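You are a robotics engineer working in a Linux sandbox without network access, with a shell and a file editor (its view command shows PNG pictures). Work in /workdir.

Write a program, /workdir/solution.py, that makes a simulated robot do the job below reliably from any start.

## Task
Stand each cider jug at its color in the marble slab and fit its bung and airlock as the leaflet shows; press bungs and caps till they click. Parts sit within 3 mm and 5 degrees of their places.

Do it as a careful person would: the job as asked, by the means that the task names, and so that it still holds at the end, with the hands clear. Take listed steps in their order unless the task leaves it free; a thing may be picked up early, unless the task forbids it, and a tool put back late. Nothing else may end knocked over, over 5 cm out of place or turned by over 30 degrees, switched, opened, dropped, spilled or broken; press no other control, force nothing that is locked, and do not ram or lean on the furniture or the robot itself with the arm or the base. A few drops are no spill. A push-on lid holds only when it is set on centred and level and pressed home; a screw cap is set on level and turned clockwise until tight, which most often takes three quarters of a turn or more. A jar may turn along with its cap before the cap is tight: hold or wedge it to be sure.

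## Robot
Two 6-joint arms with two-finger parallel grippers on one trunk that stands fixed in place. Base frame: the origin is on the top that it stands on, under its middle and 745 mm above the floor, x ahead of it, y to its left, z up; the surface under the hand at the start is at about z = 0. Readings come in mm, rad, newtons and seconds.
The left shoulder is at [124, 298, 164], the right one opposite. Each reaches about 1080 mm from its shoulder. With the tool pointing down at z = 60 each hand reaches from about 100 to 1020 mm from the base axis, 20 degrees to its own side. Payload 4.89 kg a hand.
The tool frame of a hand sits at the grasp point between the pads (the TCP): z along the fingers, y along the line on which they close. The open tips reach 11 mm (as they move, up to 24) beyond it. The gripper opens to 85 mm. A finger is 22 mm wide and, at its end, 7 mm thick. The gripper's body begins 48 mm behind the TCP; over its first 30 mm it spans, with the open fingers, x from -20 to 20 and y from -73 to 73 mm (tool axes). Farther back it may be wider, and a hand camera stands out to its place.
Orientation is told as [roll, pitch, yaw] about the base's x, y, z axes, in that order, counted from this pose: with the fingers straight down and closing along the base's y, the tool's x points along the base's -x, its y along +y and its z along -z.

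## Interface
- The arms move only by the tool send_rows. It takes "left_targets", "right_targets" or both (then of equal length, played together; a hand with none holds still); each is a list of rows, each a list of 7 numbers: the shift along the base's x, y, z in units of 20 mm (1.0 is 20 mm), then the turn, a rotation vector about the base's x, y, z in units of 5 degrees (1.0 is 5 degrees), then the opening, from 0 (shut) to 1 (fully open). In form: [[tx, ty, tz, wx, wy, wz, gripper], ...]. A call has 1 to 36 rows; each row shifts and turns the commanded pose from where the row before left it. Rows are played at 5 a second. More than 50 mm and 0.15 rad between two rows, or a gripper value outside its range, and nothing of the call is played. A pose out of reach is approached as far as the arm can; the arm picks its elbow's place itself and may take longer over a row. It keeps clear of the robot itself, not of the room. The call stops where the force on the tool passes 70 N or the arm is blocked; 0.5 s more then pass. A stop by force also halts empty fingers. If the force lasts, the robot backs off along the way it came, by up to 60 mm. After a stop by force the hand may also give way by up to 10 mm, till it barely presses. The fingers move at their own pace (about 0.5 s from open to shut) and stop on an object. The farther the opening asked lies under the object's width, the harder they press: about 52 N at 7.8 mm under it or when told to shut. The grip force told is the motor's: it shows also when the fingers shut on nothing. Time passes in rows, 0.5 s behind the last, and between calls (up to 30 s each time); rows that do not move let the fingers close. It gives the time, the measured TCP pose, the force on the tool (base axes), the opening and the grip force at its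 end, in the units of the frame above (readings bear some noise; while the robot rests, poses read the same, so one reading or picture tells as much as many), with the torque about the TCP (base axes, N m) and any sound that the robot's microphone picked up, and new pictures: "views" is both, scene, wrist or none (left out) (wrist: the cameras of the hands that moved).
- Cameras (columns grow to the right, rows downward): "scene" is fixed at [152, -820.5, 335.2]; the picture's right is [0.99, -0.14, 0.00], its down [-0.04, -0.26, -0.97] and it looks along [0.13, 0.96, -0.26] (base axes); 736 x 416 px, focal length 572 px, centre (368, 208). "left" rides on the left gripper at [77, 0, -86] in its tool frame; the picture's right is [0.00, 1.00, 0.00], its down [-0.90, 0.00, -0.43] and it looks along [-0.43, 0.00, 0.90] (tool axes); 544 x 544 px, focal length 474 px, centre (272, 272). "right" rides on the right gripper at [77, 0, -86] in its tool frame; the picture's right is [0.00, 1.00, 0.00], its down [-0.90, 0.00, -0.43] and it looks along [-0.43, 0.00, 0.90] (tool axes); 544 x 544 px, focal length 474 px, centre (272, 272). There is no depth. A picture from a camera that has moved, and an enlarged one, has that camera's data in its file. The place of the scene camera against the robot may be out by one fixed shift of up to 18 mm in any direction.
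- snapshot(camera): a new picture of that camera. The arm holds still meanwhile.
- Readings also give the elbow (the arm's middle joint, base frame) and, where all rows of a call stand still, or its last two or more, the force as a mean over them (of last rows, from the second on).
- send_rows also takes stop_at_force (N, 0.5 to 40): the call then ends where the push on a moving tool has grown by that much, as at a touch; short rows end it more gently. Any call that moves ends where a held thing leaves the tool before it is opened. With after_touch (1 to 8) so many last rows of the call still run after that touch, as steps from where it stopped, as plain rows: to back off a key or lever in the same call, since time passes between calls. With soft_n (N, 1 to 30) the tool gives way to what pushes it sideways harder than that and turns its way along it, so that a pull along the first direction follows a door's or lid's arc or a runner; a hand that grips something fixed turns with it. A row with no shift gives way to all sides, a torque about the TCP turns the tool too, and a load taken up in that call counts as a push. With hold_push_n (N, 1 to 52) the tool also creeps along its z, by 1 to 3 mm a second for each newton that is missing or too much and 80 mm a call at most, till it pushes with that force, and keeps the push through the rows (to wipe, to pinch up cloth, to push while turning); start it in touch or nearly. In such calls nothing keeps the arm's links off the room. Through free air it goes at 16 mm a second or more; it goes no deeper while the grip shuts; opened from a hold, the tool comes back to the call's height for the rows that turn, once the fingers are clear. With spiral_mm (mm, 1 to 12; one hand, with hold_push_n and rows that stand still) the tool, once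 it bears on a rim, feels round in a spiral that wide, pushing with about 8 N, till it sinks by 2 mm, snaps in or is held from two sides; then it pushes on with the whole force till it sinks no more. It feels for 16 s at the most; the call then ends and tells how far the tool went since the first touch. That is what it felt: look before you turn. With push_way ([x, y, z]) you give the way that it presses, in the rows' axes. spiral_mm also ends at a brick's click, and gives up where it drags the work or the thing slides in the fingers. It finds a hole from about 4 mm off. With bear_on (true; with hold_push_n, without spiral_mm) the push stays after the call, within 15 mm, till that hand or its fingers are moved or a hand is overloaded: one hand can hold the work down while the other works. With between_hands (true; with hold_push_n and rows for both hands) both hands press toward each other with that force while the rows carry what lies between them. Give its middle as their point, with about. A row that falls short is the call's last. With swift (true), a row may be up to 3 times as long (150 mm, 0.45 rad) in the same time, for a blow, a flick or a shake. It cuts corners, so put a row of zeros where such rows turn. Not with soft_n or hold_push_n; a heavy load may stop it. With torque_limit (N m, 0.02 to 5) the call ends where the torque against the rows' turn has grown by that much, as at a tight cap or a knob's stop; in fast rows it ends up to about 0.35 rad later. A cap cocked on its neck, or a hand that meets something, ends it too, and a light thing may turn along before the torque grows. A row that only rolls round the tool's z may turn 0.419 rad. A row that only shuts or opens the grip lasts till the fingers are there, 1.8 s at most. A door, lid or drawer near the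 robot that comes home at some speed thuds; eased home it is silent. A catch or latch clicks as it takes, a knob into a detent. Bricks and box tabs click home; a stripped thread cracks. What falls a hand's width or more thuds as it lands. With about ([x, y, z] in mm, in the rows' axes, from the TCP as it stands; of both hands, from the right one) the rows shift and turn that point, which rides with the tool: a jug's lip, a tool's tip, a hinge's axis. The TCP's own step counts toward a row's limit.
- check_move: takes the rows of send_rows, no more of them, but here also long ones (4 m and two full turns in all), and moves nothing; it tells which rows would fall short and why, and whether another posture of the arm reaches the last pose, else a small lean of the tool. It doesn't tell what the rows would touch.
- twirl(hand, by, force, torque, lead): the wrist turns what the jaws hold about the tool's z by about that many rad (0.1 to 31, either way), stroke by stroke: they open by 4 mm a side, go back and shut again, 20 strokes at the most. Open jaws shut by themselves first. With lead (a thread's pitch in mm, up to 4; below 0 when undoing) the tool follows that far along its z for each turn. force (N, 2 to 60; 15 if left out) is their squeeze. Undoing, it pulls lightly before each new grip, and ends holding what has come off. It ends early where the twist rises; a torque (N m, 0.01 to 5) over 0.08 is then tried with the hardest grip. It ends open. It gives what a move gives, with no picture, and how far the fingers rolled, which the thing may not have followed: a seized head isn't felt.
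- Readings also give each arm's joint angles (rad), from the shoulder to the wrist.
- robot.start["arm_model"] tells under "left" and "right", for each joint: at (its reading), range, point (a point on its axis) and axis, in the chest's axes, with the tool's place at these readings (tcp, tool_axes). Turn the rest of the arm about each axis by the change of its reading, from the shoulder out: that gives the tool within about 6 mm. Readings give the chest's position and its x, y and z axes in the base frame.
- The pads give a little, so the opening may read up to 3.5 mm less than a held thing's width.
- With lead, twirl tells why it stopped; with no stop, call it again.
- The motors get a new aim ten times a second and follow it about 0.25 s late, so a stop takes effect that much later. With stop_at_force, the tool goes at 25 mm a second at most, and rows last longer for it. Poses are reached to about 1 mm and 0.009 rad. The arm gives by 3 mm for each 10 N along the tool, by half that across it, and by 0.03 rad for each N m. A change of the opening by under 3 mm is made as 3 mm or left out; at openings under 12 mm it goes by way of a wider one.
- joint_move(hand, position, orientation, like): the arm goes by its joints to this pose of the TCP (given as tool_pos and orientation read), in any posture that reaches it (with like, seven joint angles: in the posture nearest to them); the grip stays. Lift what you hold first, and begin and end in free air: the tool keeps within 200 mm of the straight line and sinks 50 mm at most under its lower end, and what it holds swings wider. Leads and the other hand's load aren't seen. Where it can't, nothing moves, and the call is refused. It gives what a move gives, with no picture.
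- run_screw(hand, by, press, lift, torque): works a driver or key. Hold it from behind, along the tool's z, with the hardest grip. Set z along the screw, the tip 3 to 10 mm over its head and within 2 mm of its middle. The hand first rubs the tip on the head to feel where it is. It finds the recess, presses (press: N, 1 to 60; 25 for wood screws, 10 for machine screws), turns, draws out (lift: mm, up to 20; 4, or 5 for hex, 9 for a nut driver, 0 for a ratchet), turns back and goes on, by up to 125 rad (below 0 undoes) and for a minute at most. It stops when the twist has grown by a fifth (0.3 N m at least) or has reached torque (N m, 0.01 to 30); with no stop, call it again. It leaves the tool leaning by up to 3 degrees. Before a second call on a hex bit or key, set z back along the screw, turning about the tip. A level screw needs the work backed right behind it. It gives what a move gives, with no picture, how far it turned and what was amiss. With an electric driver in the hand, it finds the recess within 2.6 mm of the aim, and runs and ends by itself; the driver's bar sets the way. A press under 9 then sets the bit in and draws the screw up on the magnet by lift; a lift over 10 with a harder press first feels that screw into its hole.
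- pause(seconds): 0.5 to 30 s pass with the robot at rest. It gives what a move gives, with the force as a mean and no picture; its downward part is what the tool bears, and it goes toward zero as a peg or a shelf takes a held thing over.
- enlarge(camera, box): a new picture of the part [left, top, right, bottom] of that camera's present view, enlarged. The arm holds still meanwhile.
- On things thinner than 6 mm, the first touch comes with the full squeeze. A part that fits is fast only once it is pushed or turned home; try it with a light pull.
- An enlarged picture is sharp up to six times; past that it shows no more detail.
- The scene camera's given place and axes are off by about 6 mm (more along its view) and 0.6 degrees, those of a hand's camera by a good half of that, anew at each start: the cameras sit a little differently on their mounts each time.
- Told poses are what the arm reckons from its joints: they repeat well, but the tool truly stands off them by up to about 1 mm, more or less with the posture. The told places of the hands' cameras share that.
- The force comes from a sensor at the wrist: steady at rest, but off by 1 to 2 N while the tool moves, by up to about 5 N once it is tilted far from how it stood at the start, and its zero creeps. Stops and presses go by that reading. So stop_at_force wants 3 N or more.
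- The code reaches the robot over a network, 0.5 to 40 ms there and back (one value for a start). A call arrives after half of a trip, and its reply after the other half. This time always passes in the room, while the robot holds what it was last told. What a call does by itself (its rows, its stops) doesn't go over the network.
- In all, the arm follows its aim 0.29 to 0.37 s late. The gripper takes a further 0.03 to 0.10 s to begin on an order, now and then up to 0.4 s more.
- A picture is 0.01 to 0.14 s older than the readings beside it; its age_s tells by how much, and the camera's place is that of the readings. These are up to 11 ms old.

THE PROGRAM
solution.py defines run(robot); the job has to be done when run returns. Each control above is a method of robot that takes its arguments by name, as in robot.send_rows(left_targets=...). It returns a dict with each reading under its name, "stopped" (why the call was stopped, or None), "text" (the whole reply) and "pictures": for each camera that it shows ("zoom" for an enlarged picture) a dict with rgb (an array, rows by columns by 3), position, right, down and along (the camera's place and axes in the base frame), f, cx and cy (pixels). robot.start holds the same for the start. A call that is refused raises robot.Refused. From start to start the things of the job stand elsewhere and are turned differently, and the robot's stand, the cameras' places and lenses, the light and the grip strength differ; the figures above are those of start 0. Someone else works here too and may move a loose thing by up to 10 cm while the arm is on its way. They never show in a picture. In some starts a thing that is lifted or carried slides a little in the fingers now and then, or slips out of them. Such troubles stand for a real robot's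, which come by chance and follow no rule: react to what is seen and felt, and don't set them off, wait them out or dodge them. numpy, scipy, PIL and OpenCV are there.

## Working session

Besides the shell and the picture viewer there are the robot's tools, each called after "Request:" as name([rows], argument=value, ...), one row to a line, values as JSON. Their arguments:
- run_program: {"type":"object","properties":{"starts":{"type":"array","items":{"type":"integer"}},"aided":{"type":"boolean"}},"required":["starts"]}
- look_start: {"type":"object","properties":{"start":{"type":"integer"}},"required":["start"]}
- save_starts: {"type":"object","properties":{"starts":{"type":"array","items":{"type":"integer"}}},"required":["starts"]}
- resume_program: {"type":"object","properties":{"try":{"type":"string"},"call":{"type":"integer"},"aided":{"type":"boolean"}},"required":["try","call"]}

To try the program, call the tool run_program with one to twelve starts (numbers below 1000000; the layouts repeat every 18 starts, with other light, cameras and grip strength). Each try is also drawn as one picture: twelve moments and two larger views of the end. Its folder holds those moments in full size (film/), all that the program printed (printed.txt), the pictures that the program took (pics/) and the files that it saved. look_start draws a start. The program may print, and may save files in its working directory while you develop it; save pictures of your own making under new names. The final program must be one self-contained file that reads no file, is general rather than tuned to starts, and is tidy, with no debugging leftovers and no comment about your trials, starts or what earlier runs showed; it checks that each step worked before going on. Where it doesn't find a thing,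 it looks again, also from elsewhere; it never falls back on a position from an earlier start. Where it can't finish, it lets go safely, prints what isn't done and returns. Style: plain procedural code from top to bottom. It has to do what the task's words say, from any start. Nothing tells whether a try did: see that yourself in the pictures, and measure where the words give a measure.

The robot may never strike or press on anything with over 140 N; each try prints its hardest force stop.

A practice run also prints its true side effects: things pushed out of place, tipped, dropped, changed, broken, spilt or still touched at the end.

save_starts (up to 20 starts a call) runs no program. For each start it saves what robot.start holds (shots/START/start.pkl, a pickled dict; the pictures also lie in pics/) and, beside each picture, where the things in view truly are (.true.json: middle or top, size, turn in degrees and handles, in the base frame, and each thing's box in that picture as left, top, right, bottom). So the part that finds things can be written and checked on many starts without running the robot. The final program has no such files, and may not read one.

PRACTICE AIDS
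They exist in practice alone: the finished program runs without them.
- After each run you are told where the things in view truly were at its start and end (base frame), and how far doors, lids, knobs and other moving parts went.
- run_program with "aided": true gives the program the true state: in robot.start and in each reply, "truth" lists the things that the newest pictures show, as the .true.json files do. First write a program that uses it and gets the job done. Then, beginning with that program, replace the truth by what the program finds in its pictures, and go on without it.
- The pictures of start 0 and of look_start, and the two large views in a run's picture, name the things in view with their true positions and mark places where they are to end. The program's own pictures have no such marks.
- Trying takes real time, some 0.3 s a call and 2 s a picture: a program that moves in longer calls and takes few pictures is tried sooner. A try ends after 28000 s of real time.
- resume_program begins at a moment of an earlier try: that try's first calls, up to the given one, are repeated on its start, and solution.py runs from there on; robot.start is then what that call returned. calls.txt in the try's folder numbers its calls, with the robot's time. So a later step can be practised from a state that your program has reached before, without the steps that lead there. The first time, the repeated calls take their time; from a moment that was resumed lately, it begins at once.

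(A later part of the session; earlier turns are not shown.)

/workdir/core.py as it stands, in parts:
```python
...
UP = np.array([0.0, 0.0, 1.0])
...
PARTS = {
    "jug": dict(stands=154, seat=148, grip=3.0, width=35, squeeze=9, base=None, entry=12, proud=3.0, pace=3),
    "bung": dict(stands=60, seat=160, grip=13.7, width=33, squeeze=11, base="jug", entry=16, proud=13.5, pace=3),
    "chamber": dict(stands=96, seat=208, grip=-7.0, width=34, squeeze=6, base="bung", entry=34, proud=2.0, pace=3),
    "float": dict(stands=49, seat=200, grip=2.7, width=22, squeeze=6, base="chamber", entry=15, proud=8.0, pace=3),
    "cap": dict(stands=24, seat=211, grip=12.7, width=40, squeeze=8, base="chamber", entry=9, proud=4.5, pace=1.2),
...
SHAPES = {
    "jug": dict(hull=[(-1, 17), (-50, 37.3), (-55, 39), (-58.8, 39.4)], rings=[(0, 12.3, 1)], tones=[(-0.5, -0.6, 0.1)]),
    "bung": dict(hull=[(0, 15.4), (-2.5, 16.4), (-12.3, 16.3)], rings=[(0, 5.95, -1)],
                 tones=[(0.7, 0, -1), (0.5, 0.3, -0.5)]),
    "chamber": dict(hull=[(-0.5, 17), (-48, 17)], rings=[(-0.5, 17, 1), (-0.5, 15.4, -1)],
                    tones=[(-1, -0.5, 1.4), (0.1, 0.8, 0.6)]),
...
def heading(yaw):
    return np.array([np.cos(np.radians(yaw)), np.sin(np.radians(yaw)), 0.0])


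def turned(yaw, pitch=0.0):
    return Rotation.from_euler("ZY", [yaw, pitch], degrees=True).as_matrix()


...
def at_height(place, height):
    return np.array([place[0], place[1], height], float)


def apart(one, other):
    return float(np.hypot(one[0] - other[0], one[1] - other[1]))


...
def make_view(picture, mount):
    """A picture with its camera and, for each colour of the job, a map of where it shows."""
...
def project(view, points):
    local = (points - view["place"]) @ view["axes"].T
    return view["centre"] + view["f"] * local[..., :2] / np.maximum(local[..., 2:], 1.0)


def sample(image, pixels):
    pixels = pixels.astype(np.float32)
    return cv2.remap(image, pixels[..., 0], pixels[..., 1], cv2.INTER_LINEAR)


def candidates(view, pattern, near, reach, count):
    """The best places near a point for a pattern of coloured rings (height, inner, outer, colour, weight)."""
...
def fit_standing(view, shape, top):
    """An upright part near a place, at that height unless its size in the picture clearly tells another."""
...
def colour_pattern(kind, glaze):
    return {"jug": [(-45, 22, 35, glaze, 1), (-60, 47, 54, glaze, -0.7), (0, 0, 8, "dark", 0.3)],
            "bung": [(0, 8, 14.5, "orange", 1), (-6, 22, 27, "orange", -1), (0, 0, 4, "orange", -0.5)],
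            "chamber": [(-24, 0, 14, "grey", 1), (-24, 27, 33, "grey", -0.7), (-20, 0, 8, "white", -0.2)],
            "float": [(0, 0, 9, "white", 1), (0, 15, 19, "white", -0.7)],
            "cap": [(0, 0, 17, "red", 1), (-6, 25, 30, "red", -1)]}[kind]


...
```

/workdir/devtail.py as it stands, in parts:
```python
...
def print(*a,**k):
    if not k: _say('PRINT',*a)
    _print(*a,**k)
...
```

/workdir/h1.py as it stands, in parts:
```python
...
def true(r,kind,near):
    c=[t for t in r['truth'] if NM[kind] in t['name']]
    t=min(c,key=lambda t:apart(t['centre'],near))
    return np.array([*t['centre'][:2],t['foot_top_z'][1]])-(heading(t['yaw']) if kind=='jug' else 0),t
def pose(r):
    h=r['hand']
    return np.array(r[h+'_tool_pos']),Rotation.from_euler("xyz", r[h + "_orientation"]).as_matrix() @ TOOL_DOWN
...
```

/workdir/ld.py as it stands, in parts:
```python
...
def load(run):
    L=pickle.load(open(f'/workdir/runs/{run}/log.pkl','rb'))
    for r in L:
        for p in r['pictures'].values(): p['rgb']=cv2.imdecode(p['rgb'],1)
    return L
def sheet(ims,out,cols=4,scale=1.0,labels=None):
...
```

```bash
cd /workdir; cat ld.py; cat full.py; cat ed.py; ls runs
```

```text
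import pickle,cv2,numpy as np
def load(run):
    L=pickle.load(open(f'/workdir/runs/{run}/log.pkl','rb'))
    for r in L:
        for p in r['pictures'].values(): p['rgb']=cv2.imdecode(p['rgb'],1)
    return L
def sheet(ims,out,cols=4,scale=1.0,labels=None):
    ims=[cv2.resize(i,None,fx=scale,fy=scale,interpolation=cv2.INTER_AREA) if scale!=1 else i.copy() for i in ims]
    h=max(i.shape[0] for i in ims); w=max(i.shape[1] for i in ims)
    M=np.zeros((h*((len(ims)+cols-1)//cols),w*cols,3),np.uint8)
    for k,i in enumerate(ims):
        if i.ndim==2: i=np.dstack([i]*3)
        i=np.ascontiguousarray(i)
        if labels: cv2.putText(i,str(labels[k]),(3,12),0,0.42,(0,255,0),1)
        M[k//cols*h:k//cols*h+i.shape[0],k%cols*w:k%cols*w+i.shape[1]]=i
    cv2.imwrite(out,M[:,:,::-1])
# whole-picture finders on all logged pictures
import glob,os,collections
from h1 import *
R=collections.defaultdict(list); rng=np.random.default_rng(1)
for d in sorted(sum([glob.glob('runs/'+a) for a in sys.argv[2:]],[])):
    run=os.path.basename(d); L=load(run); mount={r['hand']:r['mount'] for r in L}; seen=set()
    for i,r in enumerate(L):
        tag=r['tag']; kind=tag.split(' ')[0]; p,ax=pose(r); glaze='blue' if r['hand']=='left' else 'brown'
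        key=(tag,tuple(np.round(p/20)),round(ax[0,1],1))
        if key in seen: continue
        seen.add(key)
        if 'slab' in sys.argv[1] and ('calibrate' in tag or kind=='jug' and 'locate_seat' in tag):
            view=make_view(r['pictures'][r['hand']],mount[r['hand']])
            try: tr,t=true(r,'slab',p)
            except ValueError: continue
            if apart(tr,p)>90: continue
            f=find_slab(view,'blue' if 'cal' in tag else glaze,tr+[*rng.uniform(-50,50,2),0],140)
            R['slab cal' if 'cal' in tag else 'slab seat'].append((run,i,f and f['support'],f and apart(f['top'],tr)+abs(wrap(f['yaw']-t['yaw'])),0))
        if 'part' in sys.argv[1] and ('locate_part' in tag or 'survey' in tag):
            view=make_view(r['pictures'][r['hand']],mount[r['hand']])
            for k in PARTS:
                near=at_height(p,PARTS[k]['stands'])
                try: tr,t=true(r,k,p)
                except ValueError: tr=None
                there=tr is not None and apart(tr,p)<140 and abs(tr[2]-near[2])<2
                fits=[{**fit_standing(view,k,top),'score':sc} for top,sc in candidates(view,colour_pattern(k,glaze),near,140,6) if sc>(0.1 if k=='chamber' else 0.5)]
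                false=max([f['support'] for f in fits if not there or apart(f['top'],tr)>6],default=0)
                px=project(view,tr) if there else None
                if there and (k==kind or 'survey' in tag and k=='jug') and px.min()>40 and px.max()<500:
                    f=find_part(view,k,glaze,near,140)
                    R[k].append((run,i,f and f['support'],f and np.linalg.norm(f['top']-tr),false))
                else: R['none '+k].append((run,i,1,0,false))
for k,v in sorted(R.items()):
    ok=[x for x in v if x[2] and x[3]<5]
    print(f'{k:13} n={len(v)} ok={len(ok)} sup min {min(x[2] for x in ok):.2f} false max',[(x[0][4:],x[1],round(x[4],2)) for x in sorted(v,key=lambda x:-x[4])[:3]],'bad',[(x[0][4:],x[1],x[2] and round(x[2],2),x[3] and round(x[3])) for x in v if x not in ok][:6])
class Ed:
    def __init__(s,f='core.py'): s.f=f; s.s=open(f).read()
    def rep(s,a,b):
        assert s.s.count(a)==1,(a,s.s.count(a)); s.s=s.s.replace(a,b)
    def between(s,a,b,new):
        i=s.s.index(a); j=s.s.index(b,i) if b else len(s.s); s.s=s.s[:i]+new+s.s[j:]
    def save(s): open(s.f,'w').write(s.s)
002_start1
003_start0
004_start0
005_start0
006_start0
007_start0
008_start0
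009_start0
010_start0
011_start0
012_start1
012_start2
012_start3
012_start4
012_start5
012_start6
013_start5
014_start9
015_start4
015_start7
015_start9
016_start1
017_start10
017_start11
017_start12
017_start3
017_start4
017_start8
018_start10
019_start10
020_start10
021_start10
022_start11
022_start13
022_start14
022_start15
022_start16
022_start17
022_start3
022_start4
023_start14
024_start16
025_start11
026_start18
026_start19
026_start20
026_start23
026_start24
026_start25
026_start27
026_start28
026_start30
026_start34
027_start24
028_start24
029_start24
030_start24
031_start24
032_start21
032_start22
032_start26
032_start29
032_start31
032_start32
032_start33
032_start35
032_start42
032_start47
033_start36
033_start40
034_start36
035_start37
035_start38
035_start39
035_start41
035_start43
035_start44
035_start45
035_start46
035_start48
035_start49
035_start50
035_start51
```

```bash
cd /workdir; cat h1.py; tail -30 runs/035_start39/out.txt; cat > cap1.py <<'E'
from h1 import *
for run,i0 in (('035_start39',61),('035_start41',64)):
    L=load(run); mount={r['hand']:r['mount'] for r in L}
    for i in range(i0-1,i0+4):
        r=L[i]; p,ax=pose(r)
        view=make_view(r['pictures'][r['hand']],mount[r['hand']])
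        try: tr,t=true(r,'cap',p)
        except ValueError: print(run,i,r['tag'],'none'); continue
        px=project(view,tr)
        if px.min()<10 or px.max()>534: print(run,i,r['tag'],'out',px); continue
        x,y=px.astype(int); c=view['rgb'][y-6:y+7,x-6:x+7].reshape(-1,3).mean(0)
        l=np.log(c+8)
        b=view['rgb'][y-6:y+7,min(x+45,530):min(x+55,543)].reshape(-1,3).mean(0); lb=np.log(b+8)
        print(run,i,r['tag'],c.round(),'redness %.2f yell %.2f'%(l[0]-l[1],l[1]-l[2]),'board',b.round(),'%.2f %.2f'%(lb[0]-lb[1],lb[1]-lb[2]),[round(s,2) for _,s in candidates(view,colour_pattern('cap','blue'),at_height(p,24),140,3)],fit_standing(view,SHAPES['cap'],tr)['support'])
E
python3 cap1.py
```

```text
import sys,time
from ld import *
import core
from core import *
NM={'jug':'stoneware','bung':'bung','chamber':'chamber','float':'float','cap':'airlock cap','slab':'slab'}
def true(r,kind,near):
    c=[t for t in r['truth'] if NM[kind] in t['name']]
    t=min(c,key=lambda t:apart(t['centre'],near))
    return np.array([*t['centre'][:2],t['foot_top_z'][1]])-(heading(t['yaw']) if kind=='jug' else 0),t
def pose(r):
    h=r['hand']
    return np.array(r[h+'_tool_pos']),Rotation.from_euler("xyz", r[h + "_orientation"]).as_matrix() @ TOOL_DOWN
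def draw(view,fit,z=2,half=130,c=None):
    im=cv2.resize(view['picture']['rgb'],None,fx=z,fy=z,interpolation=cv2.INTER_CUBIC)
    im=(255*(im/255.)**0.7).astype(np.uint8)
    for e,g in zip(fit['edges'],fit['good']):
        cv2.circle(im,tuple(int(round(v)) for v in (e+0.5)*z-0.5),1,(0,255,0) if g>0.5 else (255,0,255),-1)
    c=((fit['edges'].max(0)+fit['edges'].min(0))/2*z).astype(int)
    im=cv2.copyMakeBorder(im,half*z,half*z,half*z,half*z,0)
    return im[c[1]:c[1]+2*half*z,c[0]:c[0]+2*half*z]
if __name__=='__main__':
  L=load(sys.argv[1]); ims=[];lab=[]
  for i,r in enumerate(L):
    if 'measure_hold' not in r['tag']: continue
    kind=r['tag'].split()[0]
    view=make_view(r['pictures'][r['hand']],r['mount'])
    p,ax=pose(r); yaw=np.degrees(np.arctan2(-ax[0,1],ax[1,1])); lean=np.degrees(np.arcsin(ax[2,0]))
    exp=p-grasp_pose(kind,np.zeros(3),yaw,lean)[0]
    tr,t=true(r,kind,exp)
    out=[]
    for dz in (-6,-3,0,3,6):
        f=fit_part(view,kind,exp+dz*UP,yaw,(3,1,2,0.01),8)
        out.append(f)
    f=max(out,key=lambda f:f['support'])
    print(i,kind,'true slide',((tr-exp)@turned(yaw)).round(1),'err',((f['top']-tr)@turned(yaw)).round(1),[round(o['support'],2) for o in out])
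    ims.append(draw(view,f,2 if kind!='jug' else 1,100 if kind!='jug' else 200)); lab.append(i)
  sheet(ims,'/tmp/s.png',4,1.0,lab)
[316]   guard 6 through off [0.2, -0.6, -0.1] F [-0.5, 0.5, 2.3]
[320] #54 seek float in the slab [326.1, 34.3, 200.0] sup 0.84 err [1.1, 0.3, 0.0] tyaw -78.0 tilt 0 
[320] #54 close [-0.0, 0.0, 0.0] sup 0.84 err [1.1, 0.3, 0.0] tyaw -78.0 tilt 0
[324] ===== right float call 280
[327] #56 seek float [372.0, -295.7, 49.0] sup 0.94 err [-1.0, 0.3, -0.0] tyaw -86.0 tilt 0 
[327] grasp (np.int64(45), 0) facing -86.0
[333] #57 close [-0.2, 0.4, -0.0] sup 0.87 err [-1.2, 0.7, -0.1] tyaw -86.0 tilt 0
[344] #58 seek chamber in the slab [303.2, 142.3, 208.0] sup 0.96 err [0.2, 0.3, -1.0] tyaw -79.0 tilt 0 
[347] #59 hold: slide [0.2, 0.0, 2.0] turn [0.0, 0.0, 0.0] sup 0.84 w 21.9 err [-0.6, 0.2, -0.8] tyaw -80.0 tilt 0
[347]   base [0.2, -0.1, 0.0] s 0.63
[350]   guard 6 through off [-0.1, 0.1, -0.1] F [0.1, -0.2, 0.3]
[355] #60 seek float in the slab [303.3, 141.3, 200.0] sup 0.84 err [0.3, 0.3, -1.0] tyaw -81.0 tilt 0 
[355] #60 close [0.0, -0.0, 0.0] sup 0.82 err [0.3, 0.3, -1.0] tyaw -81.0 tilt 0
[358] ===== left cap call 311
[376] PRINT left arm, place part cap - the cap is not to be seen
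[395] PRINT left arm, place part cap - the cap is not to be seen
[414] PRINT left arm, place part cap - the cap is not to be seen
[433] PRINT left arm, place part cap - the cap is not to be seen
[435] ===== right cap call 464
[438] #110 seek cap [278.2, -309.7, 24.0] sup 0.91 err [0.2, 0.3, -0.0] tyaw -86.0 tilt 0 
[438] grasp (np.int64(45), 4) facing -86.0
[445] #111 close [-0.4, 0.2, 0.0] sup 0.93 err [-0.2, 0.6, 0.0] tyaw -86.0 tilt 0
[456] #112 seek chamber in the slab [302.9, 142.2, 208.0] sup 0.96 err [-0.1, 0.2, -1.0] tyaw -79.0 tilt 0 
[459] #113 hold: slide [0.0, -0.1, -0.4] turn [0.0, 0.0, 0.0] sup 0.83 w 39.3 err [-0.6, 0.4, -0.4] tyaw -79.0 tilt 0
[459]   base [0.2, -0.2, 0.0] s 0.43
[464]   guard 6 stopped off [0.1, 0.7, 6.2] F [0.4, -0.2, 0.8]
[476]   guard 5 stopped off [-0.2, 0.6, 7.7] F [0.5, 0.2, 0.6]
[480]    !! ['heard: snap']
[480]   press [4, 10, 14, 18, 21] z 234.6 True
[486] PRINT Not done: blue cap
035_start39 60 float check_fitted out [446.99932465 -70.93866486]
035_start39 61 cap take/locate_part [186.  42.  17.] redness 1.35 yell 0.69 board [171. 125.  83.] 0.30 0.38 [1.0, 0.0, 0.0] 0.7666666666666667
035_start39 62 cap take/locate_part [174.  64.  44.] redness 0.92 yell 0.34 board [158. 117.  82.] 0.28 0.33 [0.38, 0.0, 0.0] 1.0
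035_start39 63 cap take/locate_part [190.  53.  27.] redness 1.18 yell 0.57 board [178. 132.  91.] 0.29 0.34 [0.96, 0.04, 0.0] 0.6888888888888889
035_start39 64 cap take/locate_part [199.  75.  52.] redness 0.92 yell 0.33 board [182. 135.  95.] 0.28 0.33 [0.38, 0.0, 0.0] 1.0
035_start41 63 float check_fitted out [480.83994369 -66.19748612]
035_start41 64 cap take/locate_part [223.  53.  28.] redness 1.34 yell 0.53 board [200. 157. 109.] 0.23 0.35 [1.0, 0.0, 0.0] 0.9777777777777777
035_start41 65 cap take/locate_part [221.  81.  62.] redness 0.94 yell 0.25 board [188. 150. 107.] 0.22 0.31 [0.42, 0.02, 0.0] 1.0
035_start41 66 cap take/locate_part [222.  64.  41.] redness 1.15 yell 0.40 board [199. 158. 113.] 0.22 0.32 [0.93, 0.03, 0.0] 0.8666666666666667
035_start41 67 cap take/locate_part [227.  84.  63.] redness 0.94 yell 0.26 board [189. 150. 107.] 0.22 0.32 [0.44, 0.02, 0.0] 1.0
```

```bash
cd /workdir; cat > cs2.py <<'E'
import glob,os,collections,pickle
from h1 import *
R=collections.defaultdict(list)
SP={'jug':(-45,24,33),'bung':(0,8,14),'cap':(0,0,15),'float':(0,0,8),'chamber':(-24,0,14)}
for d in sorted(sum([glob.glob('runs/'+a) for a in sys.argv[1:]],[])):
    run=os.path.basename(d)
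    if not os.path.exists(d+'/log.pkl'): continue
    L=load(run); mount={r['hand']:r['mount'] for r in L}; seen=set()
    for i,r in enumerate(L):
        tag=r['tag']; p,ax=pose(r); glaze='blue' if r['hand']=='left' else 'brown'
        if not('locate_part' in tag or 'survey' in tag): continue
        key=(tag,tuple(np.round(p/20)))
        if key in seen: continue
        seen.add(key)
        view=make_view(r['pictures'][r['hand']],mount[r['hand']])
        for k in PARTS:
            try: tr,t=true(r,k,p)
            except ValueError: continue
            if apart(tr,p)>140 or abs(tr[2]-PARTS[k]['stands'])>2: continue
            px=project(view,tr)
            if px.min()<40 or px.max()>500: continue
            h,a,b=SP[k]
            pts=np.array([[tr+h*UP+rr*heading(y) for y in range(0,360,15)] for rr in np.linspace(a,b,4)])
            c=np.median(sample(view['rgb'],project(view,pts)).reshape(-1,3),0); l=np.log(c+8)
            light=c.max()/np.percentile(view['rgb'].max(axis=2),70)
            sc=candidates(view,colour_pattern(k,glaze),tr,5,1)[0][1]
            R[k+(' '+glaze if k=='jug' else '')].append((run[4:],i,tag.split()[0]==k or k=='jug',l[0]-l[1],l[1]-l[2],light,sc,fit_standing(view,SHAPES[k],tr+[1,1,0])['support']))
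        bg=np.median(view['rgb'][200:,:].reshape(-1,3),0); l=np.log(bg+8); R['bg'].append((run[4:],i,True,l[0]-l[1],l[1]-l[2],0,0,0))
pickle.dump(dict(R),open('/tmp/cs2.pkl','wb'))
for k,v in sorted(R.items()):
  for own in (True,):
    w=[x for x in v if x[2]==own]
    a=np.array([x[3:] for x in w])
    print(k,len(w))
    for n,col in zip(('red','yel','light','score','sup'),a.T): print('   ',n,np.percentile(col,[0,2,10,50,90,98,100]).round(2))
    print('    low',[(x[0],x[1],round(x[6],2),round(x[7],2)) for x in sorted(w,key=lambda x:x[6])[:4]])
E
time python3 cs2.py '022*' '026*' '032*' '033*' '035*'
```

```text
bg 878
    red [0.1  0.2  0.23 0.3  0.36 0.38 0.4 ]
    yel [0.12 0.24 0.32 0.45 0.63 0.71 0.75]
    light [0. 0. 0. 0. 0. 0. 0.]
    score [0. 0. 0. 0. 0. 0. 0.]
    sup [0. 0. 0. 0. 0. 0. 0.]
    low [('start11', 7, 0, 0), ('start11', 8, 0, 0), ('start11', 16, 0, 0), ('start11', 17, 0, 0)]
bung 168
    red [0.42 0.45 0.48 0.52 0.56 0.58 0.59]
    yel [0.69 0.77 0.89 1.03 1.22 1.42 1.53]
    light [0.87 1.01 1.05 1.13 1.23 1.33 1.39]
    score [0.76 0.81 0.92 1.   1.   1.   1.  ]
    sup [0.61 0.64 0.68 0.76 0.83 0.89 0.93]
    low [('start13', 31, 0.76, np.float64(0.67)), ('start42', 28, 0.77, np.float64(0.79)), ('start42', 29, 0.77, np.float64(0.8)), ('start47', 36, 0.8, np.float64(0.81))]
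cap 176
    red [0.8  0.91 1.06 1.51 1.7  1.79 1.87]
    yel [0.11 0.21 0.36 0.83 1.05 1.12 1.24]
    light [0.97 1.06 1.12 1.2  1.31 1.35 1.38]
    score [0.12 0.37 0.77 1.   1.   1.   1.  ]
    sup [0.67 0.7  0.74 0.9  1.   1.   1.  ]
    low [('start41', 75, 0.12, np.float64(1.0)), ('start22', 68, 0.21, np.float64(0.89)), ('start26', 69, 0.28, np.float64(1.0)), ('start15', 68, 0.36, np.float64(1.0))]
chamber 85
    red [-0.06  0.02  0.07  0.12  0.19  0.22  0.22]
    yel [-0.06 -0.02  0.03  0.1   0.19  0.23  0.27]
    light [0.85 0.87 0.91 0.97 1.03 1.2  1.25]
    score [0.24 0.33 0.44 0.72 0.8  0.81 0.82]
    sup [0.72 0.76 0.79 0.86 0.91 0.93 0.94]
    low [('start48', 40, 0.24, np.float64(0.85)), ('start33', 42, 0.3, np.float64(0.77)), ('start48', 45, 0.35, np.float64(0.85)), ('start15', 42, 0.36, np.float64(0.78))]
float 173
    red [-0.03 -0.01  0.01  0.06  0.1   0.12  0.13]
    yel [-0.05 -0.02  0.    0.06  0.1   0.13  0.14]
    light [1.11 1.24 1.31 1.45 1.55 1.59 1.63]
    score [0.68 0.86 0.93 0.97 1.   1.   1.  ]
    sup [0.71 0.84 0.9  0.98 1.   1.   1.  ]
    low [('start13', 52, 0.68, np.float64(0.96)), ('start13', 53, 0.75, np.float64(0.94)), ('start49', 52, 0.84, np.float64(1.0)), ('start36', 62, 0.85, np.float64(0.96))]
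jug blue 126
    red [-0.87 -0.76 -0.68 -0.54 -0.39 -0.31 -0.2 ]
    yel [-0.92 -0.85 -0.81 -0.76 -0.69 -0.63 -0.58]
    light [0.47 0.48 0.51 0.61 0.7  0.74 0.77]
    score [0.9  1.   1.04 1.12 1.2  1.22 1.27]
    sup [0.74 0.81 0.84 0.92 0.96 0.97 0.97]
    low [('start47', 7, 0.9, np.float64(0.9)), ('start47', 8, 0.94, np.float64(0.96)), ('start47', 18, 1.0, np.float64(0.88)), ('start39', 7, 1.01, np.float64(0.88))]
jug brown 123
    red [0.45 0.5  0.55 0.61 0.66 0.68 0.7 ]
    yel [0.72 0.81 0.92 1.06 1.17 1.26 1.28]
    light [0.42 0.43 0.45 0.48 0.56 0.6  0.64]
    score [0.86 0.92 0.98 1.12 1.23 1.25 1.26]
    sup [0.64 0.66 0.73 0.84 0.93 0.97 0.99]
    low [('start27', 16, 0.86, np.float64(0.84)), ('start40', 16, 0.88, np.float64(0.93)), ('start13', 16, 0.92, np.float64(0.69)), ('start42', 14, 0.92, np.float64(0.8))]
real	1m10.166s
user	1m55.346s
sys	0m0.368s
```

```bash
cd /workdir; cat > mv.py <<'E'
import glob,os,pickle,numpy as np
from core import turned,apart
for d in sorted(sum([glob.glob('runs/'+a) for a in ('01[5-7]*','022*','026*','032*','033*','035*')],[])):
    if not os.path.exists(d+'/log.pkl'): continue
    L=pickle.load(open(d+'/log.pkl','rb')); first={}; boards={}; done=set()
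    for r in L:
        for t in r.get('truth',[]):
            if 'board' in t['name']: boards[t['centre'][1]>100]=t
    for i,r in enumerate(L):
        for t in r.get('truth',[]):
            c=np.array(t['centre']); side=c[1]>100
            if side not in boards or abs(c[1]-80)<120 and c[2]>60 and not 'board' in t['name']: continue
            key=(t['name'],side)
            if key not in first: first[key]=c; continue
            z0=first[key][2]
            if apart(c,first[key])>4 and c[2]<z0+1 and key not in done and apart(c,first[key])<130:
                done.add(key); b=boards[side]
                print(d[5:],i,r['tag'][:22],t['name'][:28],'moved',round(apart(c,first[key])),'rel',((c-b['centre'])@turned(b['yaw']+90))[:2].round(0),'dz',round(c[2]-z0),'yaw',t['yaw']-b['yaw'])
print(boards[True])
print({t['name'] for r in L for t in r['truth']})
E
python3 mv.py
```

```text
017_start3 36 bung locate_seat blue stoneware jug moved 93 rel [143. 125.] dz -1 yaw 37.0
017_start3 63 bung locate_seat airlock chamber moved 4 rel [-55.  68.] dz 0 yaw 0.0
017_start3 63 bung locate_seat airlock cap moved 4 rel [-50. -67.] dz 0 yaw 0.0
017_start3 66 bung locate_seat blue jug board moved 4 rel [0. 0.] dz 0 yaw 0.0
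017_start3 72 bung take/locate_part rubber bung moved 6 rel [-56.   3.] dz 0 yaw -22.0
022_start15 67 cap take/locate_part airlock cap moved 58 rel [  8. -75.] dz 0 yaw 1.0
022_start16 63 float take/locate_part airlock float moved 101 rel [75. 36.] dz -8 yaw 108.0
022_start16 69 float take/locate_part uncapped bottle moved 85 rel [ 575. -171.] dz 0 yaw 94.0
026_start27 61 float take/locate_part airlock float moved 53 rel [44. -7.] dz 0 yaw 1.0
032_start21 52 float take/locate_part airlock float moved 55 rel [ -4. -34.] dz 0 yaw -2.0
032_start22 67 cap take/locate_part airlock cap moved 52 rel [ -3. -46.] dz 0 yaw -1.0
032_start26 67 cap take/locate_part airlock cap moved 86 rel [ 28. -33.] dz 0 yaw -4.0
033_start40 81 cap take airlock cap moved 53 rel [  1. -53.] dz 0 yaw -2.0
035_start37 54 float take airlock float moved 77 rel [-14. -10.] dz 0 yaw 2.0
035_start38 72 cap take/locate_part airlock cap moved 23 rel [-62. -88.] dz 0 yaw 58.0
035_start44 60 float take airlock float moved 76 rel [44. 16.] dz 0 yaw -2.0
035_start45 56 float take airlock float moved 81 rel [40. 22.] dz 0 yaw 1.0
035_start49 54 float take airlock float moved 87 rel [-15.   3.] dz 0 yaw 0.0
035_start50 71 cap take airlock cap moved 65 rel [  9. -41.] dz 0 yaw -7.0
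{'name': 'blue jug board', 'centre': [325.0, 398.0, 24.0], 'size': [220.0, 200.0, 48.0], 'yaw': -96.0, 'tilt': 0, 'foot_top_z': [0.0, 48.0]}
{'brown stoneware jug', 'cheese mold board', 'rubber bung', 'blue stoneware jug', 'marble jug slab', 'small green t-shirt', 'blue jug board', 'airlock cap', 'brown jug board', 'airlock float', 'airlock leaflet', 'airlock chamber'}
```

```bash
cd /workdir; cat > blk.py <<'E'
from h1 import *
ims=[]
for run,want in (('035_start37','float take/locate_part'),('035_start49','float take/locate_part'),('035_start38','cap take/locate_part')):
    L=load(run); mount={r['hand']:r['mount'] for r in L}
    idx=[i for i,r in enumerate(L) if r['tag']==want]
    for i in (idx[1],idx[-1]) if run!='035_start38' else (idx[0],idx[-1]):
        r=L[i]; p,ax=pose(r)
        b=min([t for t in r['truth'] if 'jug board' in t['name']],key=lambda t:apart(t['centre'],p))
        view=make_view(r['pictures'][r['hand']],mount[r['hand']])
        g=np.stack(np.meshgrid(np.arange(-110,40,0.4),np.arange(115,-105,-0.4)),-1)
        P=np.dstack([g,np.zeros(g.shape[:2])])@turned(b['yaw']+90).T+[*b['centre'][:2],48]
        im=sample(np.asarray(view['picture']['rgb']),project(view,P)).copy()
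        for x in (-80,-30): im[::4,int((x+110)/0.4)]=(0,255,0)
        for y in (-20,93): im[int((115-y)/0.4),::4]=(0,255,0)
        ims.append(im)
sheet(ims,'/tmp/s.png',3)
E
python3 blk.py
```

```text
(no output)
```

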